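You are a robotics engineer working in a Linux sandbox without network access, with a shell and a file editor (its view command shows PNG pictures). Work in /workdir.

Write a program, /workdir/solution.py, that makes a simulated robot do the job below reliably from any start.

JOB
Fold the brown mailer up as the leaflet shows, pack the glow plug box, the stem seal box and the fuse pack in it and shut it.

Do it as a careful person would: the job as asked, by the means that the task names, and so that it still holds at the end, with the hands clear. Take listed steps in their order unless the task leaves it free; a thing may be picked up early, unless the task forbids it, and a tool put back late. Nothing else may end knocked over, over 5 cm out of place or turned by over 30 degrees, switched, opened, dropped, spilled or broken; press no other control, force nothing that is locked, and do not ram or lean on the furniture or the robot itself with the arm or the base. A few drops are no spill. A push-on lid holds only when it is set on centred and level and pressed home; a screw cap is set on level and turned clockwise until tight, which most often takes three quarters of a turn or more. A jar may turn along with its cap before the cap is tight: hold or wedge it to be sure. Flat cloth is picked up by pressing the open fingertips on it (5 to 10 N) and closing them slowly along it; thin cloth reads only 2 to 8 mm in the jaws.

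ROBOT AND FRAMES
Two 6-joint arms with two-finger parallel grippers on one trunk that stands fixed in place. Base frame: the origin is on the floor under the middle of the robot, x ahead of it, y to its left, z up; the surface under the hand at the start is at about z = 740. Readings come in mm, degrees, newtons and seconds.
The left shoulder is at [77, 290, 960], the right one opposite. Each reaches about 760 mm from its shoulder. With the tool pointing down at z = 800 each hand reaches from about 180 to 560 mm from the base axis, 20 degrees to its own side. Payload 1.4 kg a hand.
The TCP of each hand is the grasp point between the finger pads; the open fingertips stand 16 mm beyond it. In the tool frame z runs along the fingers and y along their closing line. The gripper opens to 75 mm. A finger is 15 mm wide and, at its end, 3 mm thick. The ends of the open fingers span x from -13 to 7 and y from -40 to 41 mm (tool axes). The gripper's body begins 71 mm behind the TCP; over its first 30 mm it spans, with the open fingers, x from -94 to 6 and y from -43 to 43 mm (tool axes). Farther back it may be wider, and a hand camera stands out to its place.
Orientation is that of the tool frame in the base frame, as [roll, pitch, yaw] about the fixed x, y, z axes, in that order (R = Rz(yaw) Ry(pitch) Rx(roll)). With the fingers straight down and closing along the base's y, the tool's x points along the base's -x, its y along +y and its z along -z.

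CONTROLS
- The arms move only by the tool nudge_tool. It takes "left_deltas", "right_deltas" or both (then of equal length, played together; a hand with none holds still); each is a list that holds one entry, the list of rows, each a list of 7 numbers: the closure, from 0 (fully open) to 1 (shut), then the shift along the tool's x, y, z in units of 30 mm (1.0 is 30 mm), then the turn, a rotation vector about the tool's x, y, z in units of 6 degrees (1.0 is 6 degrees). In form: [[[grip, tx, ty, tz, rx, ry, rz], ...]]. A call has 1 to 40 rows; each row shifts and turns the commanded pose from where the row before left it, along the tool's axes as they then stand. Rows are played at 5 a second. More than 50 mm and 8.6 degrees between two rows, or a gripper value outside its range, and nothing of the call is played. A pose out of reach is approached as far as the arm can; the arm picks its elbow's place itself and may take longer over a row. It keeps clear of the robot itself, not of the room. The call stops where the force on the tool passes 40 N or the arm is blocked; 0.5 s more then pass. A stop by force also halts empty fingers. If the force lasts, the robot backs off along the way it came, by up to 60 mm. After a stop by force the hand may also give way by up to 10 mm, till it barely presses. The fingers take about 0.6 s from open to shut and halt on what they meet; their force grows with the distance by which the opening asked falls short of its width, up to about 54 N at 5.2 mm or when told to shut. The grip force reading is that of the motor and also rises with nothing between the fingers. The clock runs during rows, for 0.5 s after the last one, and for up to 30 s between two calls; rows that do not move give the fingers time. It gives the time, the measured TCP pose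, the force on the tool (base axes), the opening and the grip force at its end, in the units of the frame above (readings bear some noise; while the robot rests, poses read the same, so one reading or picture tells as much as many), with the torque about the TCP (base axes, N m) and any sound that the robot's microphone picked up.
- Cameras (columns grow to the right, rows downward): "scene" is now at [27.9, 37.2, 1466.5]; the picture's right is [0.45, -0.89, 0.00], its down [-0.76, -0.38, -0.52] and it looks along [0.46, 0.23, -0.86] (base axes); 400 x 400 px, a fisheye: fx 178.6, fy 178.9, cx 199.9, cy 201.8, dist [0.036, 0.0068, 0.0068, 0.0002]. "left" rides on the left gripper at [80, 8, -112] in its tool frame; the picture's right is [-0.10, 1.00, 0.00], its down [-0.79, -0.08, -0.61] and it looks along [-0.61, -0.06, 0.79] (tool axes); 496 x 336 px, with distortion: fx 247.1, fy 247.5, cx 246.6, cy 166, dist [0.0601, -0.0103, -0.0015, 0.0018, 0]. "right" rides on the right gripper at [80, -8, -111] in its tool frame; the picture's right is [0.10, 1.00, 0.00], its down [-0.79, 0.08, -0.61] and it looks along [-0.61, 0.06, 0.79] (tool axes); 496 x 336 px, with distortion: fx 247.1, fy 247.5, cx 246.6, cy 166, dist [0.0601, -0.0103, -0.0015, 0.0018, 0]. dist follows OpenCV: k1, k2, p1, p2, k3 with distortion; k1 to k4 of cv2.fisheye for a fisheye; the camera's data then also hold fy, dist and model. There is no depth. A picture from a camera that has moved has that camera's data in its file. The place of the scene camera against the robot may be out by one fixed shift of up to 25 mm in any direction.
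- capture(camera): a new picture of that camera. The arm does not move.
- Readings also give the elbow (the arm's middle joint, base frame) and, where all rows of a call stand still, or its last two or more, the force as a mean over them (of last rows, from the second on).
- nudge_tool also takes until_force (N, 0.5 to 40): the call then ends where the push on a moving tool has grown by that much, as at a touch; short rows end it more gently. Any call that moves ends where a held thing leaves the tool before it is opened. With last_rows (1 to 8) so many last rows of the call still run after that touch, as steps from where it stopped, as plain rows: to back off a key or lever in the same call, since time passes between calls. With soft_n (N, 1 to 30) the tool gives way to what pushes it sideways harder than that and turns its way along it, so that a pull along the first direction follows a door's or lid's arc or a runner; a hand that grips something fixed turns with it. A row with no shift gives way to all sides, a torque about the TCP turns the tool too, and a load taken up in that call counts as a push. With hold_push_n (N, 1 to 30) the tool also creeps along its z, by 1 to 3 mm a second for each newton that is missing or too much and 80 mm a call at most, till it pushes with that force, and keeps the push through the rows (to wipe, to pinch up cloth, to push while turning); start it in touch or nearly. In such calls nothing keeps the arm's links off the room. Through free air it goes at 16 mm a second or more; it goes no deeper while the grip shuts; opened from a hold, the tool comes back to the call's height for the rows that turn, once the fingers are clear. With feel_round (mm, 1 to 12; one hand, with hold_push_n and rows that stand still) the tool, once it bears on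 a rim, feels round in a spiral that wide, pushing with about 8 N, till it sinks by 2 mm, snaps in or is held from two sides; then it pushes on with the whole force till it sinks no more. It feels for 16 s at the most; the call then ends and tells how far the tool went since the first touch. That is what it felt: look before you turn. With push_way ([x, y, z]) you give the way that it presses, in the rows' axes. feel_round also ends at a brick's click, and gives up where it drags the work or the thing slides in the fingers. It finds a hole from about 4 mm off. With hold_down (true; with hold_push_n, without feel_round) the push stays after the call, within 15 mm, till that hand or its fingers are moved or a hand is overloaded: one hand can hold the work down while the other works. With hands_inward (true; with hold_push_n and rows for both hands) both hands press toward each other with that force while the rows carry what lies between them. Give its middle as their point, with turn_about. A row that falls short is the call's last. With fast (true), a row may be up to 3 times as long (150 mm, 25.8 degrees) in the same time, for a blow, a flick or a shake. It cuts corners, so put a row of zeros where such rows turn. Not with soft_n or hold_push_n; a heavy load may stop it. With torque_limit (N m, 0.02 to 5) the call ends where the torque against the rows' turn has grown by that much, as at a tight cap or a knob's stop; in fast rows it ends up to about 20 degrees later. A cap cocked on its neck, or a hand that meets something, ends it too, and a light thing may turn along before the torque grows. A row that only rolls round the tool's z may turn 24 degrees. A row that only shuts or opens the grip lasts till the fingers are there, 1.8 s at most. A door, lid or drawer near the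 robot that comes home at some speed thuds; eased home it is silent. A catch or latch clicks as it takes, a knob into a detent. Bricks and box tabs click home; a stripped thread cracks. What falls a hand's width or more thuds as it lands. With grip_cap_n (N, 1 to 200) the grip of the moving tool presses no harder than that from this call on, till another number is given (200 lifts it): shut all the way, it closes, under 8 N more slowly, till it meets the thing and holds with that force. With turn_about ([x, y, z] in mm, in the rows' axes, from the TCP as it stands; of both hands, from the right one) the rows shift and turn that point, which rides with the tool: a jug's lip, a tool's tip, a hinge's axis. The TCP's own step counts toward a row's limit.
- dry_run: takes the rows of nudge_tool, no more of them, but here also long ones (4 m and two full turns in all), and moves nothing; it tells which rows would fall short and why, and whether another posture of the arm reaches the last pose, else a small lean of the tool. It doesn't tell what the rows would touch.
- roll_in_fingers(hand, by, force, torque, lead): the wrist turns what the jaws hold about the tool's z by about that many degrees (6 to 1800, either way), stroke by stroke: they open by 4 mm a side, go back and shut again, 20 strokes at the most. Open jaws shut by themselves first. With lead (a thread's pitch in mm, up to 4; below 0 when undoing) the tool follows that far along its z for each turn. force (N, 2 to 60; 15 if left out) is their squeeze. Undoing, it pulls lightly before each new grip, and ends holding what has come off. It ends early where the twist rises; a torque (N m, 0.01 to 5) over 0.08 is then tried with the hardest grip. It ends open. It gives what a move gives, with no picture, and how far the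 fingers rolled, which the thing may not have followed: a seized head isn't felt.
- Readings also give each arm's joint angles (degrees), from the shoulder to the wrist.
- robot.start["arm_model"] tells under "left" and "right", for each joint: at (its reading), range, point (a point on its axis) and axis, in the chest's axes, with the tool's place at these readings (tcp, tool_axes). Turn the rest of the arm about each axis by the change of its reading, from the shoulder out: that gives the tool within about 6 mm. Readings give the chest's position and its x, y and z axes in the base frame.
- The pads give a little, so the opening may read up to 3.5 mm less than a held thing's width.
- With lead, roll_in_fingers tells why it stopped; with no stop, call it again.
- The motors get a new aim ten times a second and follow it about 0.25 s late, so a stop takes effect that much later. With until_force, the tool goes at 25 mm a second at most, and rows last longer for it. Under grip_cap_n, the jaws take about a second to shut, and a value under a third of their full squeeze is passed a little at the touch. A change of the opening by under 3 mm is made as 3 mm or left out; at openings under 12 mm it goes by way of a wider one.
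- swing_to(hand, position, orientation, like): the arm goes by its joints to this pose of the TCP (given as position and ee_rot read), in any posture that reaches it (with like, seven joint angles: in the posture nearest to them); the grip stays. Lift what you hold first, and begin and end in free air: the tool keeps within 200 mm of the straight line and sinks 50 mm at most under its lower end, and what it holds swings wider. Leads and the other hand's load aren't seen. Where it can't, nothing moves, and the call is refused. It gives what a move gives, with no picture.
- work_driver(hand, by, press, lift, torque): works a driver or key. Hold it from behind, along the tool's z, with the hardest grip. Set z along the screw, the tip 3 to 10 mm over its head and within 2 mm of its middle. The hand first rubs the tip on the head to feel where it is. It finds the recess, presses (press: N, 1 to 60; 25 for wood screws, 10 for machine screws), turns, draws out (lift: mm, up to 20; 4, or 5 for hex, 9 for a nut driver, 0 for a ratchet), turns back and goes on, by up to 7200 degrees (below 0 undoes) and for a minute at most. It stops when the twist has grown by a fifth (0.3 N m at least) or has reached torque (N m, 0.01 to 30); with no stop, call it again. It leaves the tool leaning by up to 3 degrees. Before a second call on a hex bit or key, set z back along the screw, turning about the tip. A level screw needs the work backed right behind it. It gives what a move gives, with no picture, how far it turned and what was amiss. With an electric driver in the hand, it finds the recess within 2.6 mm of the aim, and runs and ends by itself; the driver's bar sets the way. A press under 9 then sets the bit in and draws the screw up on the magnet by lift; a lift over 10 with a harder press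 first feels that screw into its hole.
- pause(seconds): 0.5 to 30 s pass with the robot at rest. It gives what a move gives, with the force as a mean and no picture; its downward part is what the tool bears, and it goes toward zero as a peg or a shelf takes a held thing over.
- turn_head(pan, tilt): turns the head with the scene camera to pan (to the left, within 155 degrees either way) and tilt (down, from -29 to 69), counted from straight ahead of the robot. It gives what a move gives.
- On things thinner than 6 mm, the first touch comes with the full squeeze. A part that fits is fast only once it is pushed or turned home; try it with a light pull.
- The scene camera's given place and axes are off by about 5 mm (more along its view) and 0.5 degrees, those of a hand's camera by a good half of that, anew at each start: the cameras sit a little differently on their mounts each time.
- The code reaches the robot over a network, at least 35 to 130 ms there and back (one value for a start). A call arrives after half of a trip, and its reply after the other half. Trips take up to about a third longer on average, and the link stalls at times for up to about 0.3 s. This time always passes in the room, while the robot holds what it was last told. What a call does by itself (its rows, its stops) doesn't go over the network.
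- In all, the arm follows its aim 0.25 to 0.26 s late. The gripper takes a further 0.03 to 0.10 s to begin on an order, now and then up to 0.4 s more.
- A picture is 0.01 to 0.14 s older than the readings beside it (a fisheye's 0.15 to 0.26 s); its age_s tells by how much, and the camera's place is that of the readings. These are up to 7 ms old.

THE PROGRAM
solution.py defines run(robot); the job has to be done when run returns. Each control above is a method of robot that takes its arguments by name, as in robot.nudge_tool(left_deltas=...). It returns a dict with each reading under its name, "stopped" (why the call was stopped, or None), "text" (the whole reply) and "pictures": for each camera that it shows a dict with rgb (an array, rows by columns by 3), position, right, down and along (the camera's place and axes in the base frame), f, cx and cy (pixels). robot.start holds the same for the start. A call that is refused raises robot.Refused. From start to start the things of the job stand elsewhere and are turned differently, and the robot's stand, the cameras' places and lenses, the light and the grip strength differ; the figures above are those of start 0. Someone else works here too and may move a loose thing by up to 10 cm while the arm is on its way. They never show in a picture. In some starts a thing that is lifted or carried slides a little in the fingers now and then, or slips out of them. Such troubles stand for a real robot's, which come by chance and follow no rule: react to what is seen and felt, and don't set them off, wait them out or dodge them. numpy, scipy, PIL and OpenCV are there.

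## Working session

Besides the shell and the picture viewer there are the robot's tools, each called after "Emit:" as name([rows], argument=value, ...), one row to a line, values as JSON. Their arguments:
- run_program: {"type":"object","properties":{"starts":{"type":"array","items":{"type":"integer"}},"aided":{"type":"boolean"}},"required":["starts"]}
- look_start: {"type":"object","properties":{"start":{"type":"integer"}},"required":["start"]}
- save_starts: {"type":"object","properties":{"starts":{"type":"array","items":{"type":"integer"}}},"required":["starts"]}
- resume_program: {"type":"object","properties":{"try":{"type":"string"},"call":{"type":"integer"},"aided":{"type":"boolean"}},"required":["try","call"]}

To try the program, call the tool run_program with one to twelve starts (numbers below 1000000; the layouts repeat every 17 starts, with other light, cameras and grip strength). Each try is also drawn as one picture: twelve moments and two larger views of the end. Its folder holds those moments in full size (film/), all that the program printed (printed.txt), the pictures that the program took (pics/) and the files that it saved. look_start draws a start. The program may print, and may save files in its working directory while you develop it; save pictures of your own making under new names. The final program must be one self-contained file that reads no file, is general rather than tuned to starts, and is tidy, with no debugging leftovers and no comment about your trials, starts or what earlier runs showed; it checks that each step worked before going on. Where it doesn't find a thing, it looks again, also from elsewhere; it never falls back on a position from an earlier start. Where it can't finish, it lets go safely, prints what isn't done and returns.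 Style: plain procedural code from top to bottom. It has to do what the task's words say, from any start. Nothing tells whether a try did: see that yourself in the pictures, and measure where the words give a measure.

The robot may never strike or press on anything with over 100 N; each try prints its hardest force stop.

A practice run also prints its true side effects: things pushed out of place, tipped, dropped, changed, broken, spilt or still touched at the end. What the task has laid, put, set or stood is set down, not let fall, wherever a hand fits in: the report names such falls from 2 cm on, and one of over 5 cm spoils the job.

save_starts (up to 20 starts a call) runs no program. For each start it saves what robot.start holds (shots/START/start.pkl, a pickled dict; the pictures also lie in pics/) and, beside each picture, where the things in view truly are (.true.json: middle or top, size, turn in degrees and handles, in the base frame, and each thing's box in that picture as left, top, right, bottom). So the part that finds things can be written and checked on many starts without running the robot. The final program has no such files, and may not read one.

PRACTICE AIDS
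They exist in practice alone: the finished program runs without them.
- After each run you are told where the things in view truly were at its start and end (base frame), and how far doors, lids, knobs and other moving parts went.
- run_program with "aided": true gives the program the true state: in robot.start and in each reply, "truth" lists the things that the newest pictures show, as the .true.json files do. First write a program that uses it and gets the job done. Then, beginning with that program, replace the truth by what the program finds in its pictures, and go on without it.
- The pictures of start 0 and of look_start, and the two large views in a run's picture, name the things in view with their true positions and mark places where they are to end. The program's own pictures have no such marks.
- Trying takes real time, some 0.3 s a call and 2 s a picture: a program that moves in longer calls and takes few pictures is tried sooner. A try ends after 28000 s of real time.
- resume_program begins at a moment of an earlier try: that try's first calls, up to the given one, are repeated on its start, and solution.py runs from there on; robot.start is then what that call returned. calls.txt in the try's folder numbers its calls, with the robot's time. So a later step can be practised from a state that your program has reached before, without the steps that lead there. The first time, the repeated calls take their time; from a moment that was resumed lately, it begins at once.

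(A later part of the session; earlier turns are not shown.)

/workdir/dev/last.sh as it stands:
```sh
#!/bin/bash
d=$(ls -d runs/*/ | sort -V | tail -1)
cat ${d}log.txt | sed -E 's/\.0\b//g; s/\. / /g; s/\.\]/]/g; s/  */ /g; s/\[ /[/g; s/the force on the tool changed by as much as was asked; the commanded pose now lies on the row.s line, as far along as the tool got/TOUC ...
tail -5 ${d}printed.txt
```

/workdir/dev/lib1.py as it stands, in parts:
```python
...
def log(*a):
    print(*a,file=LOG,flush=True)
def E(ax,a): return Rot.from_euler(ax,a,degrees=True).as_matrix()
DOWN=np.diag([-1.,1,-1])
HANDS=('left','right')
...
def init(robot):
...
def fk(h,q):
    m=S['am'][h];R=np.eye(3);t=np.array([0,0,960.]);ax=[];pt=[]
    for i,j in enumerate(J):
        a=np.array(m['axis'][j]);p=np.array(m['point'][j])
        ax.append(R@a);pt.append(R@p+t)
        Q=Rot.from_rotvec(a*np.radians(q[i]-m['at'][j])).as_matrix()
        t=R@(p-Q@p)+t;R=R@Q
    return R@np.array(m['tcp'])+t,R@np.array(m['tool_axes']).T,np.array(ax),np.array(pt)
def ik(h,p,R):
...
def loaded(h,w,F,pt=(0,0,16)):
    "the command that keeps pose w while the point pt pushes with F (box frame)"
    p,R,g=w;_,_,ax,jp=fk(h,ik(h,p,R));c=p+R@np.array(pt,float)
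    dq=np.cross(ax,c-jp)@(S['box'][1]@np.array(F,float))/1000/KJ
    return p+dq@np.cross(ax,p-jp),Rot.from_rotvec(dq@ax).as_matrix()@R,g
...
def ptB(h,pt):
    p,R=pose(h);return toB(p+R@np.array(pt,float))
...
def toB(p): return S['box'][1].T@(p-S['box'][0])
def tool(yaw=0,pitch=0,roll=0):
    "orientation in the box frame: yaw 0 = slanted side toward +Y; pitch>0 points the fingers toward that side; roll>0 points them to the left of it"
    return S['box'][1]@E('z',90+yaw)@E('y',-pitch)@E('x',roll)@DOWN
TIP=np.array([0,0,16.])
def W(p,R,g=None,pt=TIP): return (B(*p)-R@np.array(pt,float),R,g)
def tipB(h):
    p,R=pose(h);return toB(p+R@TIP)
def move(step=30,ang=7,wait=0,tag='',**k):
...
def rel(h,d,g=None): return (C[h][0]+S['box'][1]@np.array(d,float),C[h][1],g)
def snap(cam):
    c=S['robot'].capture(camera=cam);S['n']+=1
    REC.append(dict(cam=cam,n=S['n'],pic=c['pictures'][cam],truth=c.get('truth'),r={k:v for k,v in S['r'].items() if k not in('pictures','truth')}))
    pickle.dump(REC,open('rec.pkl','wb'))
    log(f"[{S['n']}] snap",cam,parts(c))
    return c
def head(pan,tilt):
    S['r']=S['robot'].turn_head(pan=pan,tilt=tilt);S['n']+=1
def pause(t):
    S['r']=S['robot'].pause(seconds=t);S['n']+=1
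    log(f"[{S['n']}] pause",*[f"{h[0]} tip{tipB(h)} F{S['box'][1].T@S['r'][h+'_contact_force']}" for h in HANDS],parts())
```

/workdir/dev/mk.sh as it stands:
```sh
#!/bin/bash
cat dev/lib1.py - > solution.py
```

```bash
cd /workdir; cat > dev/exp_peel.py <<'EOF'
def peel(h,R,pt,edge,out,r,H,Rh,Fr,angles):
    o='left' if h=='right' else 'right';g=1-30/75
    out=np.array([*out,0.]);edge=np.array([*edge,0.]);up=np.array([0,0,1.])
    move(**{h:W(edge+13*out+45*up,R,g,pt),o:W((*H,45),Rh,1)})
    move(**{h:W(edge+13*out+10*up,R,g,pt),o:W((*H,8),Rh,1)},wait=1,tag=f'--- Fr {Fr}')
    move(**{h:rel(h,(0,0,-25))},until_force=5,step=2)
    z=ptB(h,pt)[2];log('z',z)
    move(**{o:loaded(o,W((*H,0),Rh,1),out*Fr*0.4-16*up),h:loaded(h,W(edge+z*up,R,g,pt),-6*out,pt)},wait=1,step=5)
    c=ptB(h,pt);log('contact',c);c[2]=z
    def P(a,fr,ft):
        t=np.radians(a);e=out*np.cos(t)+up*np.sin(t);n=-out*np.sin(t)+up*np.cos(t)
        return loaded(h,W(c-r*out+r*e,R,g,pt),-fr*e+ft*n,pt)
    move(**{h:P(0,Fr,0)},step=5,wait=0)
    for a in angles:
        move(**{h:P(a,Fr,1)},wait=0);d=ptB(h,pt)-c;log('   ',a,d)
        if d@out<-r*(1-np.cos(np.radians(a)))-8: break
    move(**{h:W(edge+20*out+65*up,R,g,pt),o:W((*H,65),Rh,1)},wait=1)
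def run(robot):
    init(robot)
    move(right=rel('right',(30,0,50)))
    peel('left',tool(-90,0,8),(0,-15,16),(-45,-134.5),(0,-1),73,(-10,25),tool(0,0,20),12,range(3,30,2))
    peel('right',tool(0,0,10),(0,-15,16),(157,-92),(1,0),57,(0,-90),tool(0,0,-20),4,range(4,60,4))
    snap('scene')
EOF
dev/mk.sh < dev/exp_peel.py; sed -i 's/sed -E /sed -E -e "s\/box \\[[^]]*\\] -?[0-9.]+ \/\/" -e /' dev/last.sh; cat dev/last.sh
```

```text
#!/bin/bash
d=$(ls -d runs/*/ | sort -V | tail -1)
cat ${d}log.txt | sed -E -e "s/box \[[^]]*\] -?[0-9.]+ //" -e 's/\.0\b//g; s/\. / /g; s/\.\]/]/g; s/  */ /g; s/\[ /[/g; s/the force on the tool changed by as much as was asked; the commanded pose now lies on the row.s line, as far along as the tool got/TOUCH/; s/tilt 0 //'
tail -5 ${d}printed.txt
```

Emit:
resume_program(try="016_start8", call=4, aided=true)

```text
start 8: the program ran to its end; ended at 47 s after 36 calls; force stops 0; side effects: none; picture: runs/020_start8/film.png
truly, at the start (base frame, mm): brown mailer middle [378.0, 36.0, 741.0], turned -103.0 degrees; glow plug box middle [445.0, 345.0, 748.0], turned -122.0 degrees; brown mailer inside top [382.0, 36.0, 743.0], turned -103.0 degrees; stem seal box middle [462.0, -306.0, 748.0], turned 48.0 degrees; fuse pack middle [590.0, -376.0, 748.0], turned -101.0 degrees; brown mailer front wall middle [283.0, 59.0, 741.0], turned to 0.0 degrees (shut 90.0, open 0.0); brown mailer left front ear middle [313.0, 183.0, 741.0], turned to -0.0 degrees (shut 90.0, open 0.0); brown mailer right front ear middle [255.0, -66.0, 741.0], turned to -0.0 degrees (shut 90.0, open 0.0); brown mailer left outer wall middle [410.0, 173.0, 741.0], turned to 0.0 degrees (shut 90.0, open 0.0); brown mailer left wall top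 middle [419.0, 212.0, 741.0], turned to 0.0 degrees (shut 90.0, open 0.0); brown mailer right outer wall middle [346.0, -100.0, 741.0], turned to 0.0 degrees (shut 90.0, open 0.0); brown mailer back wall middle [474.0, 14.0, 741.0], turned to -0.0 degrees (shut 90.0, open 0.0); brown mailer left inner wall middle [428.0, 250.0, 741.0], turned to 0.0 degrees (shut 90.0, open 0.0); brown mailer right wall top middle [337.0, -139.0, 741.0], turned to 0.0 degrees (shut 90.0, open 0.0); brown mailer left back ear middle [501.0, 139.0, 741.0], turned to 0.0 degrees (shut 90.0, open 0.0); brown mailer right back ear middle [443.0, -110.0, 741.0], turned to 0.0 degrees (shut 90.0, open 0.0)
truly, at the end (base frame, mm): brown mailer middle [378.0, 36.0, 742.0], turned -103.0 degrees; glow plug box middle [445.0, 345.0, 748.0], turned -122.0 degrees; brown mailer inside top [382.0, 35.0, 743.0], turned -103.0 degrees; stem seal box middle [462.0, -306.0, 748.0], turned 48.0 degrees; fuse pack middle [590.0, -376.0, 748.0], turned -101.0 degrees; brown mailer front wall middle [283.0, 59.0, 742.0], turned to -0.0 degrees (shut 90.0, open 0.0); brown mailer right front ear middle [254.0, -64.0, 750.0], turned to 17.8 degrees (shut 90.0, open 0.0); brown mailer right wall top middle [336.0, -139.0, 742.0], turned to -0.0 degrees (shut 90.0, open 0.0); brown mailer right outer wall middle [345.0, -100.0, 742.0], turned to 0.0 degrees (shut 90.0, open 0.0); brown mailer right inner wall middle [327.0, -177.0, 742.0], turned to -0.0 degrees (shut 90.0, open 0.0); brown mailer left front ear middle [313.0, 183.0, 742.0], turned to 0.0 degrees (shut 90.0, open 0.0); brown mailer left outer wall middle [410.0, 173.0, 742.0], turned to 0.0 degrees (shut 90.0, open 0.0); brown mailer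 back wall middle [473.0, 14.0, 742.0], turned to -0.0 degrees (shut 90.0, open 0.0); brown mailer right back ear middle [442.0, -110.0, 742.0], turned to 0.0 degrees (shut 90.0, open 0.0); brown mailer left wall top middle [419.0, 211.0, 742.0], turned to -0.0 degrees (shut 90.0, open 0.0); brown mailer left back ear middle [501.0, 138.0, 742.0], turned to 0.0 degrees (shut 90.0, open 0.0)
truly, parts that move: brown mailer front wall turns from 90 (shut) to 0 (open) degrees: 0 at the start, 0 to 8.7 on the way, -0 at the end; brown mailer left front ear turns from 90 (shut) to 0 (open) degrees: -0 at the start, -0 to -0 on the way, 0 at the end; brown mailer right front ear turns from 90 (shut) to 0 (open) degrees: -0 at the start, -0 to 45.2 on the way, 17.8 at the end; brown mailer left outer wall turns from 90 (shut) to 0 (open) degrees: 0 at the start, 0 to 0 on the way, 0 at the end; brown mailer left wall top turns from 90 (shut) to 0 (open) degrees: 0 at the start, 0 to 0 on the way, -0 at the end; brown mailer right outer wall turns from 90 (shut) to 0 (open) degrees: 0 at the start, 0 to 0 on the way, 0 at the end; brown mailer back wall turns from 90 (shut) to 0 (open) degrees: -0 at the start, -0 to -0 on the way, -0 at the end; brown mailer left inner wall turns from 90 (shut) to 0 (open) degrees: 0 at the start, 0 to 0 on the way, 0 at the end
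```

```bash
cd /workdir; dev/last.sh
```

```text
[1] 8.2 r tip[8 31 55] F[2 -3 1] o0 | 
[2] 9 l tip[-44 -129 46] F[-2 -1 2] o30 r tip[-10 24 44] F[-2 4 -1] o0 | 
[3] 10.2 --- Fr 12 l tip[-48 -133 12] F[1 2 -2] o30 r tip[-11 24 9] F[-1 -1 -2] o0 | 
[4] 12.9 l tip[-48 -133 -2] F[1 3 -2] o30 | stopped in row 10 (left hand): TOUCH
z -3.7964124615035644
[5] 15.2 l tip[-45 -125 -2] F[-0 11 -8] o31 r tip[-7 19 2] F[-5 -4 -25] o0 | 
contact [-44.7 -139.8 -3.6]
[6] 16.6 l tip[-44 -125 -2] F[-2 12 -19] o31 | 
[7] 17.4 l tip[-44 -124 -2] F[-4 12 -7] o31 | 
 3 [0.8 0.8 0.1]
[8] 18.2 l tip[-43 -124 -1] F[-2 9 2] o31 | 
 5 [1.5 1.1 1 ]
[9] 19.1 l tip[-43 -124 1] F[0 10 4] o31 | F=1
 7 [1.7 1 2.2]
[10] 19.8 l tip[-43 -123 3] F[-1 11 4] o31 | F=3
 9 [1.5 1.6 4.5]
[11] 20.6 l tip[-44 -123 4] F[-0 12 4] o31 | F=4
 11 [1.2 1.9 5.9]
[12] 21.4 l tip[-44 -123 7] F[0 12 4] o31 | F=6
 13 [0.8 2.4 8.2]
[13] 22.2 l tip[-44 -122 10] F[-1 12 4] o31 | F=9
 15 [0.5 3 11.8]
[14] 22.9 l tip[-32 -89 21] F[-1 -1 1] o30 | 
 17 [12.6 35.9 21.2]
[15] 24.3 l tip[-44 -136 65] F[-1 -1 1] o30 r tip[-11 25 63] F[-0 1 1] o0 | 
[16] 27.7 l tip[-2 -91 44] F[-0 1 -2] o0 r tip[153 -98 47] F[2 -2 1] o30 | 
[17] 28.9 --- Fr 4 l tip[-1 -89 10] F[-1 2 -1] o0 r tip[153 -96 13] F[0 0 -1] o30 | 
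[18] 31.2 r tip[153 -96 5] F[1 -3 -5] o30 | stopped in row 9 (right hand): TOUCH
z 2.0564458396694363
[19] 33.5 l tip[-2 -92 4] F[4 -1 -29] o0 r tip[132 -87 6] F[-8 -0 -9] o30 | 
contact [146.8 -87.3 2.4]
[20] 34.3 r tip[132 -87 5] F[-7 1 -9] o30 | 
[21] 35.1 r tip[131 -87 5] F[-4 2 1] o30 | 
 4 [-0.6 0.8 0.5]
[22] 35.9 r tip[131 -86 8] F[-4 1 3] o30 | Rfe=2
 8 [-0.8 1.2 3 ]
[23] 36.7 r tip[131 -87 11] F[-4 1 4] o30 | Rfe=5
 12 [-1 0.7 6.3]
[24] 37.4 r tip[131 -87 16] F[-4 0 3] o30 | Rfe=10
 16 [-1.4 0.8 10.8]
[25] 38.3 r tip[130 -87 20] F[-3 0 3] o30 | Rfe=14
 20 [-2.5 0.7 15.5]
[26] 39.1 r tip[129 -87 23] F[-5 -0 3] o30 | Rfe=17
 24 [-3.1 0.3 18.4]
[27] 39.9 r tip[128 -87 27] F[-4 -0 2] o30 | Rfe=22
 28 [-4.5 0.6 22.5]
[28] 40.6 r tip[126 -87 30] F[-4 1 3] o30 | Rfe=25
 32 [-6 0.8 25.7]
[29] 41.4 r tip[125 -87 33] F[-5 0 2] o30 | Rfe=28
 36 [-7.3 0.5 28.2]
[30] 42.2 r tip[123 -87 36] F[-4 -1 1] o30 | Rfe=32
 40 [-8.9 0.4 31.4]
[31] 43 r tip[122 -87 38] F[-5 -1 1] o30 | Rfe=34
 44 [-10.4 0.4 33.6]
[32] 43.8 r tip[119 -87 42] F[-4 -0 0] o30 | Rfe=39
 48 [-13 0.4 37.6]
[33] 44.5 r tip[117 -87 44] F[-5 -1 -1] o30 | Rfe=42
 52 [-15 0.1 39.6]
[34] 45.3 r tip[115 -88 46] F[-5 0 -2] o30 | Rfe=45
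 56 [-17.3 -0 42.1]
[35] 46.7 l tip[-2 -89 64] F[-1 -0 2] o0 r tip[162 -90 62] F[-0 -0 2] o30 | Rfe=18
[36] snap scene Rfe=18
```

```bash
cd /workdir; dev/mk.sh <<'EOF'
def run(robot):
    init(robot)
    move(right=rel('right',(0,0,50)))
    # fingertip on the held card: open hand rolled so one finger bears
    Rh=tool(0,0,20)
    move(left=W((-225,0,40),tool(0,0,0),1),right=W((0,0,40),Rh,1))
    move(right=loaded('right',W((0,0,0),Rh,1),(3,0,-24)),wait=1)
    for name,R,pt,g in (('closed',tool(0,0,0),(0,0,16),1),('outer',tool(0,0,-12),(0,15,16),0.6),('inner',tool(0,0,12),(0,-15,16),0.6)):
        move(left=W((-130,0,25),R,g,pt),wait=1)
        move(left=rel('left',(0,0,-35)),until_force=4,step=2)
        z=ptB('left',pt)[2]
        move(right=loaded('right',W((0,0,0),Rh,1),(3,0,-24)),left=loaded('left',W((-130,0,z),R,g,pt),(0,0,-5),pt),wait=1,tag=name)
        for f in (4,8,12,16):
            move(left=loaded('left',W((-130,0,z),R,g,pt),(-f,0,-5),pt),wait=1,step=5)
        p=ptB('left',pt);move(left=W((p[0],p[1],30),R,g,pt))
EOF
```

```text
(no output)
```

Emit:
resume_program(try="016_start8", call=4, aided=true)

```text
start 8: the program ran to its end; ended at 51 s after 27 calls; force stops 1, the hardest at 42 N; side effects: parts mailer is still touched; picture: runs/021_start8/film.png
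truly, at the start (base frame, mm): brown mailer middle [378.0, 36.0, 741.0], turned -103.0 degrees; glow plug box middle [445.0, 345.0, 748.0], turned -122.0 degrees; brown mailer inside top [382.0, 36.0, 743.0], turned -103.0 degrees; stem seal box middle [462.0, -306.0, 748.0], turned 48.0 degrees; fuse pack middle [590.0, -376.0, 748.0], turned -101.0 degrees; brown mailer front wall middle [283.0, 59.0, 741.0], turned to 0.0 degrees (shut 90.0, open 0.0); brown mailer left front ear middle [313.0, 183.0, 741.0], turned to -0.0 degrees (shut 90.0, open 0.0); brown mailer right front ear middle [255.0, -66.0, 741.0], turned to -0.0 degrees (shut 90.0, open 0.0); brown mailer left outer wall middle [410.0, 173.0, 741.0], turned to 0.0 degrees (shut 90.0, open 0.0); brown mailer left wall top middle [419.0, 212.0, 741.0], turned to 0.0 degrees (shut 90.0, open 0.0); brown mailer right outer wall middle [346.0, -100.0, 741.0], turned to 0.0 degrees (shut 90.0, open 0.0); brown mailer back wall middle [474.0, 14.0, 741.0], turned to -0.0 degrees (shut 90.0, open 0.0); brown mailer left inner wall middle [428.0, 250.0, 741.0], turned to 0.0 degrees (shut 90.0, open 0.0); brown mailer right wall top middle [337.0, -139.0, 741.0], turned to 0.0 degrees (shut 90.0, open 0.0); brown mailer left back ear middle [501.0, 139.0, 741.0], turned to 0.0 degrees (shut 90.0, open 0.0); brown mailer right back ear middle [443.0, -110.0, 741.0], turned to 0.0 degrees (shut 90.0, open 0.0)
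truly, at the end (base frame, mm): brown mailer middle [378.0, 38.0, 741.0], turned -103.0 degrees; glow plug box middle [445.0, 346.0, 748.0], turned -122.0 degrees; brown mailer inside top [382.0, 38.0, 743.0], turned -103.0 degrees; stem seal box middle [462.0, -306.0, 748.0], turned 48.0 degrees; fuse pack middle [590.0, -376.0, 748.0], turned -101.0 degrees; brown mailer left wall top middle [419.0, 214.0, 742.0], turned to 0.1 degrees (shut 90.0, open 0.0); brown mailer left inner wall middle [428.0, 252.0, 742.0], turned to -0.0 degrees (shut 90.0, open 0.0); brown mailer left outer wall middle [410.0, 175.0, 741.0], turned to -0.0 degrees (shut 90.0, open 0.0); brown mailer back wall middle [473.0, 16.0, 741.0], turned to 0.0 degrees (shut 90.0, open 0.0); brown mailer front wall middle [283.0, 61.0, 742.0], turned to 0.0 degrees (shut 90.0, open 0.0); brown mailer right outer wall middle [346.0, -98.0, 742.0], turned to 0.0 degrees (shut 90.0, open 0.0); brown mailer left front ear middle [313.0, 185.0, 742.0], turned to 0.0 degrees (shut 90.0, open 0.0); brown mailer left back ear middle [501.0, 141.0, 742.0], turned to 0.0 degrees (shut 90.0, open 0.0); brown mailer right back ear middle [443.0, -108.0, 742.0], turned to 0.0 degrees (shut 90.0, open 0.0); brown mailer right front ear middle [255.0, -64.0, 742.0], turned to 0.0 degrees (shut 90.0, open 0.0); brown mailer right wall top middle [337.0, -137.0, 742.0], turned to -0.0 degrees (shut 90.0, open 0.0)
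truly, parts that move: brown mailer front wall turns from 90 (shut) to 0 (open) degrees: 0 at the start, 0 to 0 on the way, 0 at the end; brown mailer left front ear turns from 90 (shut) to 0 (open) degrees: -0 at the start, -0 to -0 on the way, 0 at the end; brown mailer right front ear turns from 90 (shut) to 0 (open) degrees: -0 at the start, -0 to -0 on the way, 0 at the end; brown mailer left outer wall turns from 90 (shut) to 0 (open) degrees: 0 at the start, 0 to 0 on the way, -0 at the end; brown mailer left wall top turns from 90 (shut) to 0 (open) degrees: 0 at the start, 0 to 0.1 on the way, 0.1 at the end; brown mailer right outer wall turns from 90 (shut) to 0 (open) degrees: 0 at the start, 0 to 0 on the way, 0 at the end; brown mailer back wall turns from 90 (shut) to 0 (open) degrees: -0 at the start, -0 to -0 on the way, 0 at the end; brown mailer left inner wall turns from 90 (shut) to 0 (open) degrees: 0 at the start, -0.1 to 0 on the way, -0 at the end
```

```bash
cd /workdir; dev/last.sh
```

```text
[1] 8.3 r tip[-21 31 54] F[-0 -0 2] o0 | 
[2] 11.5 l tip[-227 6 41] F[-0 5 -0] o0 r tip[-1 -2 35] F[3 -2 1] o0 | 
[3] 13.7 r tip[11 -7 7] F[1 -2 -4] o0 | stops so far: 1, the hardest at 42 N stopped in row 4 (right hand): the force on the tool passed its limit at 42 N (the readings are from after the stop); the commanded pose is now the measured one
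[4] 15.3 l tip[-132 1 27] F[1 5 -1] o0 | stops so far: 1, the hardest at 42 N
[5] 18.9 l tip[-132 2 3] F[-0 -0 -2] o0 | stops so far: 1, the hardest at 42 N stopped in row 15 (left hand): TOUCH
[6] 20.1 closed l tip[-132 2 2] F[1 2 -5] o0 r tip[18 -11 -3] F[-1 -2 -32] o0 | stops so far: 1, the hardest at 42 N
[7] 21.5 l tip[-134 2 2] F[-4 -3 -8] o0 | stops so far: 1, the hardest at 42 N
[8] 22.9 l tip[-144 3 2] F[-2 3 -4] o0 | stops so far: 1, the hardest at 42 N
[9] 24.3 l tip[-159 1 1] F[-0 1 -2] o0 | stops so far: 1, the hardest at 42 N
[10] 25.6 l tip[-174 -0 1] F[-1 0 -1] o0 | stops so far: 1, the hardest at 42 N
[11] 26.6 l tip[-177 2 27] F[-0 0 2] o0 | stops so far: 1, the hardest at 42 N
[12] 27.8 l tip[-119 0 28] F[0 3 -2] o30 | stops so far: 1, the hardest at 42 N
[13] 31.2 l tip[-118 1 8] F[-0 0 -2] o30 | stops so far: 1, the hardest at 42 N stopped in row 14 (left hand): TOUCH
[14] 32.2 outer l tip[-117 1 8] F[0 1 -6] o30 r tip[12 -8 6] F[-3 -2 -13] o0 | stops so far: 1, the hardest at 42 N
[15] 33.6 l tip[-121 1 7] F[-1 -3 -9] o30 | stops so far: 1, the hardest at 42 N
[16] 35 l tip[-122 1 6] F[-4 4 -8] o30 | stops so far: 1, the hardest at 42 N
[17] 36.3 l tip[-124 1 6] F[-7 -3 -10] o29 | stops so far: 1, the hardest at 42 N
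[18] 37.7 l tip[-131 1 4] F[-9 3 -13] o29 | stops so far: 1, the hardest at 42 N
[19] 38.7 l tip[-133 5 30] F[1 -0 2] o30 | stops so far: 1, the hardest at 42 N
[20] 40.3 l tip[-141 1 28] F[1 5 -2] o30 | stops so far: 1, the hardest at 42 N
[21] 44 l tip[-142 -1 5] F[0 -0 -1] o30 | stops so far: 1, the hardest at 42 N stopped in row 16 (left hand): TOUCH
[22] 44.9 inner l tip[-142 -0 5] F[-2 -4 -5] o30 r tip[11 -7 8] F[-1 0 -5] o0 | stops so far: 1, the hardest at 42 N
[23] 46.3 l tip[-149 0 5] F[-1 3 -5] o30 | stops so far: 1, the hardest at 42 N
[24] 47.7 l tip[-165 -0 6] F[1 3 -1] o30 | stops so far: 1, the hardest at 42 N
[25] 49.1 l tip[-176 -1 8] F[1 4 -2] o30 | stops so far: 1, the hardest at 42 N
[26] 50.5 l tip[-189 -5 9] F[-0 0 1] o30 | stops so far: 1, the hardest at 42 N
[27] 51.4 l tip[-195 -4 32] F[-0 -4 2] o30 | stops so far: 1, the hardest at 42 N
```

```bash
cd /workdir
tail -2 runs/020_start8/calls.txt
dev/mk.sh <<'EOF'
def run(robot):
    init(robot)
    Rh=tool(0,0,-20);Y=-88;X0=90
    move(left=W((-40,-90,12),Rh,1))
    move(left=rel('left',(0,0,-20)),until_force=10,step=2)
    def hold(): move(left=loaded('left',W((-40,-90,1),Rh,1),(0,0,-13)),wait=1)
    hold()
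    def arc(a0,a1,R,side,r=42,wait=2):
        wp=[]
        for a in np.linspace(a0,a1,int(abs(a1-a0)/10)+2):
            t=np.radians(a);wp.append(W((X0+r*np.cos(t)+side*4*np.sin(t),Y,3+r*np.sin(t)-side*4*np.cos(t)),R,1))
        move(right=wp,wait=wait,tag=f'to {a1}');return wp
    R=tool(0,0,25);V=tool(0,0,0)
    def fold(a,t=0):
        move(right=[W((165,Y,80),R,1),W((160,Y,8),R,1)])
        wp=arc(15,a,R,1)
        if t: pause(t)
        move(right=wp[::-1][:int(a/18)+2],wait=1);move(right=rel('right',(30,0,0)),wait=1,tag='rest')
    def unfold(a,a0):
        move(right=[W((150,Y,85),V,1),W((50,Y,85),V,1),W((50,Y,35),V,1)])
        wp=arc(125,a,V,-1)
        move(right=wp[::-1][:-1],wait=2,tag='rest');move(right=W((60,Y,85),V,1))
    fold(90);fold(90,25);fold(175);unfold(60,0);unfold(30,0);unfold(0,0);fold(175)
    snap('scene')
EOF
```

```text
39 46.7 s nudge_tool
40 46.7 s capture
```

Emit:
resume_program(try="020_start8", call=39, aided=true)

```text
start 8: the program ran to its end; ended at 126 s after 33 calls; force stops 1, the hardest at 54 N; side effects: parts mailer front is still touched; picture: runs/022_start8/film.png
truly, at the start (base frame, mm): brown mailer middle [378.0, 36.0, 741.0], turned -103.0 degrees; glow plug box middle [445.0, 345.0, 748.0], turned -122.0 degrees; brown mailer inside top [382.0, 36.0, 743.0], turned -103.0 degrees; stem seal box middle [462.0, -306.0, 748.0], turned 48.0 degrees; fuse pack middle [590.0, -376.0, 748.0], turned -101.0 degrees; brown mailer front wall middle [283.0, 59.0, 741.0], turned to 0.0 degrees (shut 90.0, open 0.0); brown mailer left front ear middle [313.0, 183.0, 741.0], turned to -0.0 degrees (shut 90.0, open 0.0); brown mailer right front ear middle [255.0, -66.0, 741.0], turned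 to -0.0 degrees (shut 90.0, open 0.0); brown mailer left outer wall middle [410.0, 173.0, 741.0], turned to 0.0 degrees (shut 90.0, open 0.0); brown mailer left wall top middle [419.0, 212.0, 741.0], turned to 0.0 degrees (shut 90.0, open 0.0); brown mailer right outer wall middle [346.0, -100.0, 741.0], turned to 0.0 degrees (shut 90.0, open 0.0); brown mailer back wall middle [474.0, 14.0, 741.0], turned to -0.0 degrees (shut 90.0, open 0.0); brown mailer left inner wall middle [428.0, 250.0, 741.0], turned to 0.0 degrees (shut 90.0, open 0.0); brown mailer right wall top middle [337.0, -139.0, 741.0], turned to 0.0 degrees (shut 90.0, open 0.0); brown mailer left back ear middle [501.0, 139.0, 741.0], turned to 0.0 degrees (shut 90.0, open 0.0); brown mailer right back ear middle [443.0, -110.0, 741.0], turned to 0.0 degrees (shut 90.0, open 0.0)
truly, at the end (base frame, mm): brown mailer middle [379.0, 37.0, 742.0], turned -103.0 degrees; glow plug box middle [445.0, 346.0, 748.0], turned -122.0 degrees; brown mailer inside top [382.0, 36.0, 743.0], turned -103.0 degrees; stem seal box middle [462.0, -306.0, 748.0], turned 48.0 degrees; fuse pack middle [590.0, -376.0, 748.0], turned -101.0 degrees; brown mailer front wall middle [283.0, 59.0, 741.0], turned to 0.0 degrees (shut 90.0, open 0.0); brown mailer right front ear middle [256.0, -66.0, 746.0], turned to 9.2 degrees (shut 90.0, open 0.0); brown mailer left front ear middle [313.0, 183.0, 742.0], turned to 0.0 degrees (shut 90.0, open 0.0); brown mailer right wall top middle [339.0, -138.0, 742.0], turned to -0.0 degrees (shut 90.0, open 0.0); brown mailer right outer wall middle [348.0, -99.0, 742.0], turned to -0.0 degrees (shut 90.0, open 0.0); brown mailer right inner wall middle [330.0, -177.0, 742.0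], turned to 0.0 degrees (shut 90.0, open 0.0); brown mailer left outer wall middle [410.0, 174.0, 742.0], turned to 0.0 degrees (shut 90.0, open 0.0); brown mailer left wall top middle [419.0, 212.0, 742.0], turned to -0.0 degrees (shut 90.0, open 0.0); brown mailer right back ear middle [445.0, -109.0, 742.0], turned to 0.0 degrees (shut 90.0, open 0.0); brown mailer back wall middle [474.0, 15.0, 742.0], turned to -0.0 degrees (shut 90.0, open 0.0); brown mailer left inner wall middle [427.0, 251.0, 742.0], turned to -0.0 degrees (shut 90.0, open 0.0)
truly, parts that move: brown mailer front wall turns from 90 (shut) to 0 (open) degrees: 0 at the start, 0 to 8.7 on the way, 0 at the end; brown mailer left front ear turns from 90 (shut) to 0 (open) degrees: -0 at the start, -0 to -0 on the way, 0 at the end; brown mailer right front ear turns from 90 (shut) to 0 (open) degrees: -0 at the start, -0 to 45.2 on the way, 9.2 at the end; brown mailer left outer wall turns from 90 (shut) to 0 (open) degrees: 0 at the start, 0 to 0 on the way, 0 at the end; brown mailer left wall top turns from 90 (shut) to 0 (open) degrees: 0 at the start, 0 to 0 on the way, -0 at the end; brown mailer right outer wall turns from 90 (shut) to 0 (open) degrees: 0 at the start, 0 to 0 on the way, -0 at the end; brown mailer back wall turns from 90 (shut) to 0 (open) degrees: -0 at the start, -0 to -0 on the way, -0 at the end; brown mailer left inner wall turns from 90 (shut) to 0 (open) degrees: 0 at the start, 0 to 0 on the way, -0 at the end
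```

```bash
cd /workdir; dev/last.sh
```

```text
[1] 47.8 l tip[-40 -95 16] F[-1 -0 -2] o0 | Rfe=18
[2] 50 l tip[-38 -93 8] F[1 1 -3] o0 | Rfe=18 stopped in row 8 (left hand): TOUCH
[3] 50.9 l tip[-40 -93 6] F[3 1 -26] o0 | Rfe=18
[4] 52.7 r tip[163 -90 18] F[-0 -0 -1] o0 | Rfe=18 right hand out of reach, approached as far as the arm can: row 6 (row 6: the arm would meet the robot's body; short by 8 mm and 0 degrees)
[5] 53.5 to 90 r tip[160 -89 17] F[-1 1 -1] o0 | Rfe=18 right hand out of reach, approached as far as the arm can: row 1 (row 1: the arm would meet the robot's body; short by 15 mm and 0 degrees)
[6] 56.1 r tip[148 -90 14] F[-6 -1 -3] o0 | Rfe=11
[7] 57.1 rest r tip[158 -86 20] F[2 -1 2] o0 | Rfe=14
[8] 58.7 r tip[162 -86 18] F[0 1 -2] o0 | Rfe=14 right hand out of reach, approached as far as the arm can: row 5 (row 5: the arm would meet the robot's body; short by 10 mm and 0 degrees)
[9] 59.4 to 90 r tip[159 -85 16] F[-2 1 -2] o0 | Rfe=14 right hand out of reach, approached as far as the arm can: row 1 (row 1: the arm would meet the robot's body; short by 13 mm and 0 degrees)
[10] pause l tip[-39.6 -92.6 5.6] F[-2.4 0.5 26.5] r tip[157.8 -84.3 16.3] F[0.7 -0.4 1.1] Rfe=14
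[11] 87.7 r tip[125 -88 23] F[2 1 -2] o0 | Rfe=14
[12] 88.6 rest r tip[156 -88 20] F[3 -3 2] o0 | Rfe=13
[13] 90.2 r tip[161 -90 19] F[-0 -0 -2] o0 | Rfe=13 right hand out of reach, approached as far as the arm can: row 5 (row 5: the arm would meet the robot's body; short by 10 mm and 0 degrees)
[14] 91 to 175 r tip[159 -90 18] F[-2 1 -2] o0 | Rfe=13 right hand out of reach, approached as far as the arm can: row 1 (row 1: the arm would meet the robot's body; short by 13 mm and 0 degrees)
[15] 92.3 r tip[149 -93 2] F[-2 -2 -10] o0 | stops so far: 1, the hardest at 54 N stopped in row 4 (right hand): the force on the tool passed its limit at 54 N (the readings are from after the stop); the commanded pose is now the measured one
[16] 93 rest r tip[149 -92 3] F[-1 -2 -4] o0 | right hand out of reach, approached as far as the arm can: row 1 (row 1: the arm would meet the robot's body; short by 21 mm and 0 degrees) stops so far: 2, the hardest at 54 N stopped in row 1 (right hand): the arm was blocked (hand on something outside); the commanded pose is now the measured one
[17] 95.4 r tip[51 -91 38] F[0 -0 -1] o0 | Rfe=14 stops so far: 2, the hardest at 54 N
[18] 98 to 60 r tip[109 -90 40] F[3 -1 1] o0 | Rfe=14 stops so far: 2, the hardest at 54 N
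[19] 100.4 rest r tip[68 -87 39] F[-3 2 -1] o0 | Rfe=14 stops so far: 2, the hardest at 54 N
[20] 101.4 r tip[59 -87 82] F[1 -0 2] o0 | Rfe=14 stops so far: 2, the hardest at 54 N
[21] 103.7 r tip[54 -92 40] F[-1 -0 -2] o0 | Rfe=14 stops so far: 2, the hardest at 54 N
[22] 106.9 to 30 r tip[124 -91 28] F[3 -1 2] o0 | Rfe=14 stops so far: 2, the hardest at 54 N
[23] 109.9 rest r tip[68 -88 40] F[-4 2 0] o0 | Rfe=14 stops so far: 2, the hardest at 54 N
[24] 110.9 r tip[56 -87 82] F[1 0 3] o0 | Rfe=14 stops so far: 2, the hardest at 54 N
[25] 113.3 r tip[54 -93 40] F[0 0 -2] o0 | Rfe=14 stops so far: 2, the hardest at 54 N
[26] 117.1 to 0 r tip[133 -90 9] F[-1 0 -2] o0 | Rfe=6 stops so far: 2, the hardest at 54 N
[27] 120.6 rest r tip[67 -89 40] F[-3 0 -1] o0 | Rfe=9 stops so far: 2, the hardest at 54 N
[28] 121.6 r tip[57 -87 82] F[0 -1 2] o0 | Rfe=9 stops so far: 2, the hardest at 54 N
[29] 123.6 r tip[165 -94 16] F[-1 0 -1] o0 | Rfe=9 right hand out of reach, approached as far as the arm can: row 7 (row 7: the arm would meet the robot's body; short by 9 mm and 0 degrees) stops so far: 2, the hardest at 54 N
[30] 124.4 to 175 r tip[163 -91 16] F[-0 -0 -2] o0 | Rfe=9 right hand out of reach, approached as far as the arm can: row 1 (row 1: the arm would meet the robot's body; short by 17 mm and 1 degrees) stops so far: 2, the hardest at 54 N
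[31] 125.1 r tip[163 -92 16] F[-1 0 -2] o0 | Rfe=9 right hand out of reach, approached as far as the arm can: row 1 (row 1: the arm would meet the robot's body; short by 27 mm and 0 degrees) stops so far: 2, the hardest at 54 N
[32] 126 rest r tip[163 -92 16] F[-2 0 -1] o0 | Rfe=9 right hand out of reach, approached as far as the arm can: row 1 (row 1: the arm would meet the robot's body; short by 26 mm and 0 degrees) stops so far: 2, the hardest at 54 N
[33] snap scene Rfe=9
```

```bash
cd /workdir; tail -2 runs/019_start8/calls.txt
dev/mk.sh <<'EOF'
def run(robot):
    init(robot)
    Rh=tool(0,15,20);Y=90;X0=-98
    move(right=W((45,75,14),Rh,1))
    move(right=rel('right',(0,0,-20)),until_force=6,step=2)
    move(right=loaded('right',W((45,75,tipB('right')[2]),Rh,1),(0,0,-8)),wait=1)
    def arc(a0,a1,R,side,r=42,wait=2):
        wp=[]
        for a in np.linspace(a0,a1,int(abs(a1-a0)/10)+2):
            t=np.radians(a);wp.append(W((X0-r*np.cos(t)-side*4*np.sin(t),Y,6+r*np.sin(t)-side*4*np.cos(t)),R,1))
        move(left=wp,wait=wait,tag=f'to {a1}');return wp
    R=tool(0,10,-25);V=tool(0,10,-5)
    def fold(a,t=0):
        move(left=[W((-170,Y,80),R,1),W((-165,Y,12),R,1)])
        wp=arc(15,a,R,1)
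        if t: pause(t)
        move(left=wp[::-1][:int(a/18)+2]+[W((-170,Y,60),R,1)],wait=1,tag='rest')
    def unfold(a):
        move(left=[W((-150,Y,85),V,1),W((-60,Y,85),V,1),W((-60,Y,35),V,1)])
        wp=arc(125,a,V,-1)
        move(left=wp[::-1][:-1]+[W((-60,Y,85),V,1)],wait=1,tag='rest')
    fold(90);fold(90,25);fold(172);unfold(75);unfold(55);unfold(20);fold(90);fold(130);fold(172)
    snap('scene')
EOF
```

```text
43 66.2 s nudge_tool
44 66.3 s capture
```

Emit:
resume_program(try="019_start8", call=43, aided=true)

```text
start 8: the program ran to its end; ended at 167 s after 32 calls; force stops 0; side effects: parts mailer back is still touched; picture: runs/023_start8/film.png
truly, at the start (base frame, mm): brown mailer middle [378.0, 36.0, 741.0], turned -103.0 degrees; glow plug box middle [445.0, 345.0, 748.0], turned -122.0 degrees; brown mailer inside top [382.0, 36.0, 743.0], turned -103.0 degrees; stem seal box middle [462.0, -306.0, 748.0], turned 48.0 degrees; fuse pack middle [590.0, -376.0, 748.0], turned -101.0 degrees; brown mailer front wall middle [283.0, 59.0, 741.0], turned to 0.0 degrees (shut 90.0, open 0.0); brown mailer left front ear middle [313.0, 183.0, 741.0], turned to -0.0 degrees (shut 90.0, open 0.0); brown mailer right front ear middle [255.0, -66.0, 741.0], turned to -0.0 degrees (shut 90.0, open 0.0); brown mailer left outer wall middle [410.0, 173.0, 741.0], turned to 0.0 degrees (shut 90.0, open 0.0); brown mailer left wall top middle [419.0, 212.0, 741.0], turned to 0.0 degrees (shut 90.0, open 0.0); brown mailer right outer wall middle [346.0, -100.0, 741.0], turned to 0.0 degrees (shut 90.0, open 0.0); brown mailer back wall middle [474.0, 14.0, 741.0], turned to -0.0 degrees (shut 90.0, open 0.0); brown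 mailer left inner wall middle [428.0, 250.0, 741.0], turned to 0.0 degrees (shut 90.0, open 0.0); brown mailer right wall top middle [337.0, -139.0, 741.0], turned to 0.0 degrees (shut 90.0, open 0.0); brown mailer left back ear middle [501.0, 139.0, 741.0], turned to 0.0 degrees (shut 90.0, open 0.0); brown mailer right back ear middle [443.0, -110.0, 741.0], turned to 0.0 degrees (shut 90.0, open 0.0)
truly, at the end (base frame, mm): brown mailer middle [379.0, 36.0, 742.0], turned -104.0 degrees; glow plug box middle [445.0, 345.0, 748.0], turned -122.0 degrees; brown mailer inside top [383.0, 35.0, 743.0], turned -104.0 degrees; stem seal box middle [462.0, -306.0, 748.0], turned 48.0 degrees; fuse pack middle [590.0, -376.0, 748.0], turned -101.0 degrees; brown mailer back wall middle [474.0, 13.0, 741.0], turned to 0.0 degrees (shut 90.0, open 0.0); brown mailer right back ear middle [443.0, -111.0, 742.0], turned to 0.8 degrees (shut 90.0, open 0.0); brown mailer left back ear middle [497.0, 110.0, 769.0], turned to 90.0 degrees (shut 90.0, open 0.0); brown mailer left wall top middle [422.0, 211.0, 742.0], turned to -0.0 degrees (shut 90.0, open 0.0); brown mailer right outer wall middle [346.0, -100.0, 742.0], turned to 0.0 degrees (shut 90.0, open 0.0); brown mailer left outer wall middle [412.0, 172.0, 742.0], turned to -0.0 degrees (shut 90.0, open 0.0); brown mailer left inner wall middle [431.0, 249.0, 742.0], turned to -0.0 degrees (shut 90.0, open 0.0); brown mailer right lid wing middle [540.0, -126.0, 742.0], turned to 0.0 degrees (shut 90.0, open 0.0); brown mailer lid middle [568.0, -10.0, 741.0], turned to 0.0 degrees (shut 90.0, open 0.0); brown mailer right wall top middle [336.0, -139.0, 742.0], turned to -0.0 degrees (shut 90.0, open 0.0); brown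 mailer left lid wing middle [596.0, 106.0, 742.0], turned to 0.0 degrees (shut 90.0, open 0.0)
truly, parts that move: brown mailer front wall turns from 90 (shut) to 0 (open) degrees: 0 at the start, 0 to 0 on the way, 0 at the end; brown mailer left front ear turns from 90 (shut) to 0 (open) degrees: -0 at the start, -0 to 0.1 on the way, 0.1 at the end; brown mailer right front ear turns from 90 (shut) to 0 (open) degrees: -0 at the start, -0 to 0.2 on the way, 0.2 at the end; brown mailer left outer wall turns from 90 (shut) to 0 (open) degrees: 0 at the start, 0 to 0 on the way, -0 at the end; brown mailer left wall top turns from 90 (shut) to 0 (open) degrees: 0 at the start, 0 to 0 on the way, -0 at the end; brown mailer right outer wall turns from 90 (shut) to 0 (open) degrees: 0 at the start, 0 to 0 on the way, 0 at the end; brown mailer back wall turns from 90 (shut) to 0 (open) degrees: -0 at the start, -0 to -0 on the way, 0 at the end; brown mailer left inner wall turns from 90 (shut) to 0 (open) degrees: 0 at the start, 0 to 0 on the way, -0 at the end
```

```bash
cd /workdir; dev/last.sh | grep -E 'to |rest|pause|reach|stop'
```

```text
[2] 69.4 r tip[47 73 10] F[-2 1 -3] o0 | Lbe=21 stopped in row 7 (right hand): TOUCH
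[5] 74.9 to 90 l tip[-107 89 44] F[1 -7 2] o0 | Lbe=84
[6] 77.5 rest l tip[-170 93 57] F[0 -1 3] o0 | Lbe=42
[8] 81.7 to 90 l tip[-105 89 45] F[2 -1 1] o0 | Lbe=88
[9] pause l tip[-104.7 90.1 47.2] F[-1.3 0.2 -1.2] r tip[49.3 73.4 7.9] F[1.7 -0.4 11.2] Lbe=88
[10] 109.8 rest l tip[-172 89 56] F[-1 -0 2] o0 | Lbe=51
[12] 115.5 to 172 l tip[-60 88 19] F[0 -0 -1] o0 | Lbe=166
[13] 118.9 rest l tip[-172 91 59] F[-1 4 0] o0 | Lbe=88
[15] 123.5 to 75 l tip[-105 91 44] F[-2 -6 2] o0 | Lbe=81
[16] 125.9 rest l tip[-59 92 83] F[0 1 2] o0 | Lbe=80
[18] 130.8 to 55 l tip[-118 88 42] F[-0 -0 0] o0 | Lbe=64
[19] 133.6 rest l tip[-62 91 83] F[0 1 1] o0 | Lbe=69
[21] 139.2 to 20 l tip[-136 89 28] F[-1 0 -2] o0 | Lbe=34
[22] 142.5 rest l tip[-58 90 84] F[0 -1 1] o0 | Lbe=64
[24] 147.3 to 90 l tip[-103 91 46] F[1 -0 2] o0 | Lbe=92
[25] 149.9 rest l tip[-171 91 55] F[-0 0 1] o0 | Lbe=83
[27] 154.8 to 130 l tip[-75 89 43] F[2 3 -1] o0 | Lbe=127
[28] 157.8 rest l tip[-172 92 59] F[-2 4 -0] o0 | Lbe=83
[30] 163.6 to 172 l tip[-58 89 20] F[1 1 -3] o0 | Lbe=166
[31] 166.9 rest l tip[-173 88 59] F[-1 -0 2] o0 | Lbe=90
```

```bash
cd /workdir
dev/mk.sh <<'EOF'
def run(robot):
    init(robot)
    head(0,60)
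    rng=np.random.default_rng(1)
    lim={h:np.array(S['am'][h]['range'])[J] for h in HANDS}
    park={h:(np.array([300,s*380,950.]),E('z',0)@DOWN,0.) for h,s in (('left',1),('right',-1))}
    move(left=park['left'],right=park['right'],wait=1);snap('scene')
    for h,s in (('left',1),('right',-1)):
        P=[]
        while len(P)<22:
            R=E('z',-s*rng.uniform(-20,100))@E('y',-rng.uniform(-5,50))@E('x',rng.uniform(-45,45))@DOWN
            tip=np.array([rng.uniform(270,520),s*rng.uniform(-40,240),rng.uniform(790,900)]);p=tip-R@TIP
            q=ik(h,p,R);c,T,_,_=fk(h,q)
            if np.linalg.norm(c-p)>1 or np.minimum(q-lim[h][:,0],lim[h][:,1]-q).min()<6: continue
            cam=p+R@[80,0,-112];d=R@[-0.61,0,0.79]
            if cam[0]<250 or (p+R@[-44,0,-210])[0]<240 or d[2]>-0.4: continue
            if min((p+R@[x,y,-60])[2] for x in(-94,6) for y in(-63,63))<775: continue
            hit=toB(cam+d*(741-cam[2])/d[2])
            if np.hypot(*hit[:2])>150: continue
            P.append((p,R,q))
        q=np.array(S['r'][h+'_joint angles'])[J]
        while P:
            i=int(np.argmin([np.abs(x[2]-q).sum() for x in P]));p,R,q=P.pop(i)
            move(**{h:(p,R,float(len(P)%2)*0.6)},wait=2,step=40,ang=8);snap(h)
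        move(**{h:park[h]})
EOF
```

```text
(no output)
```

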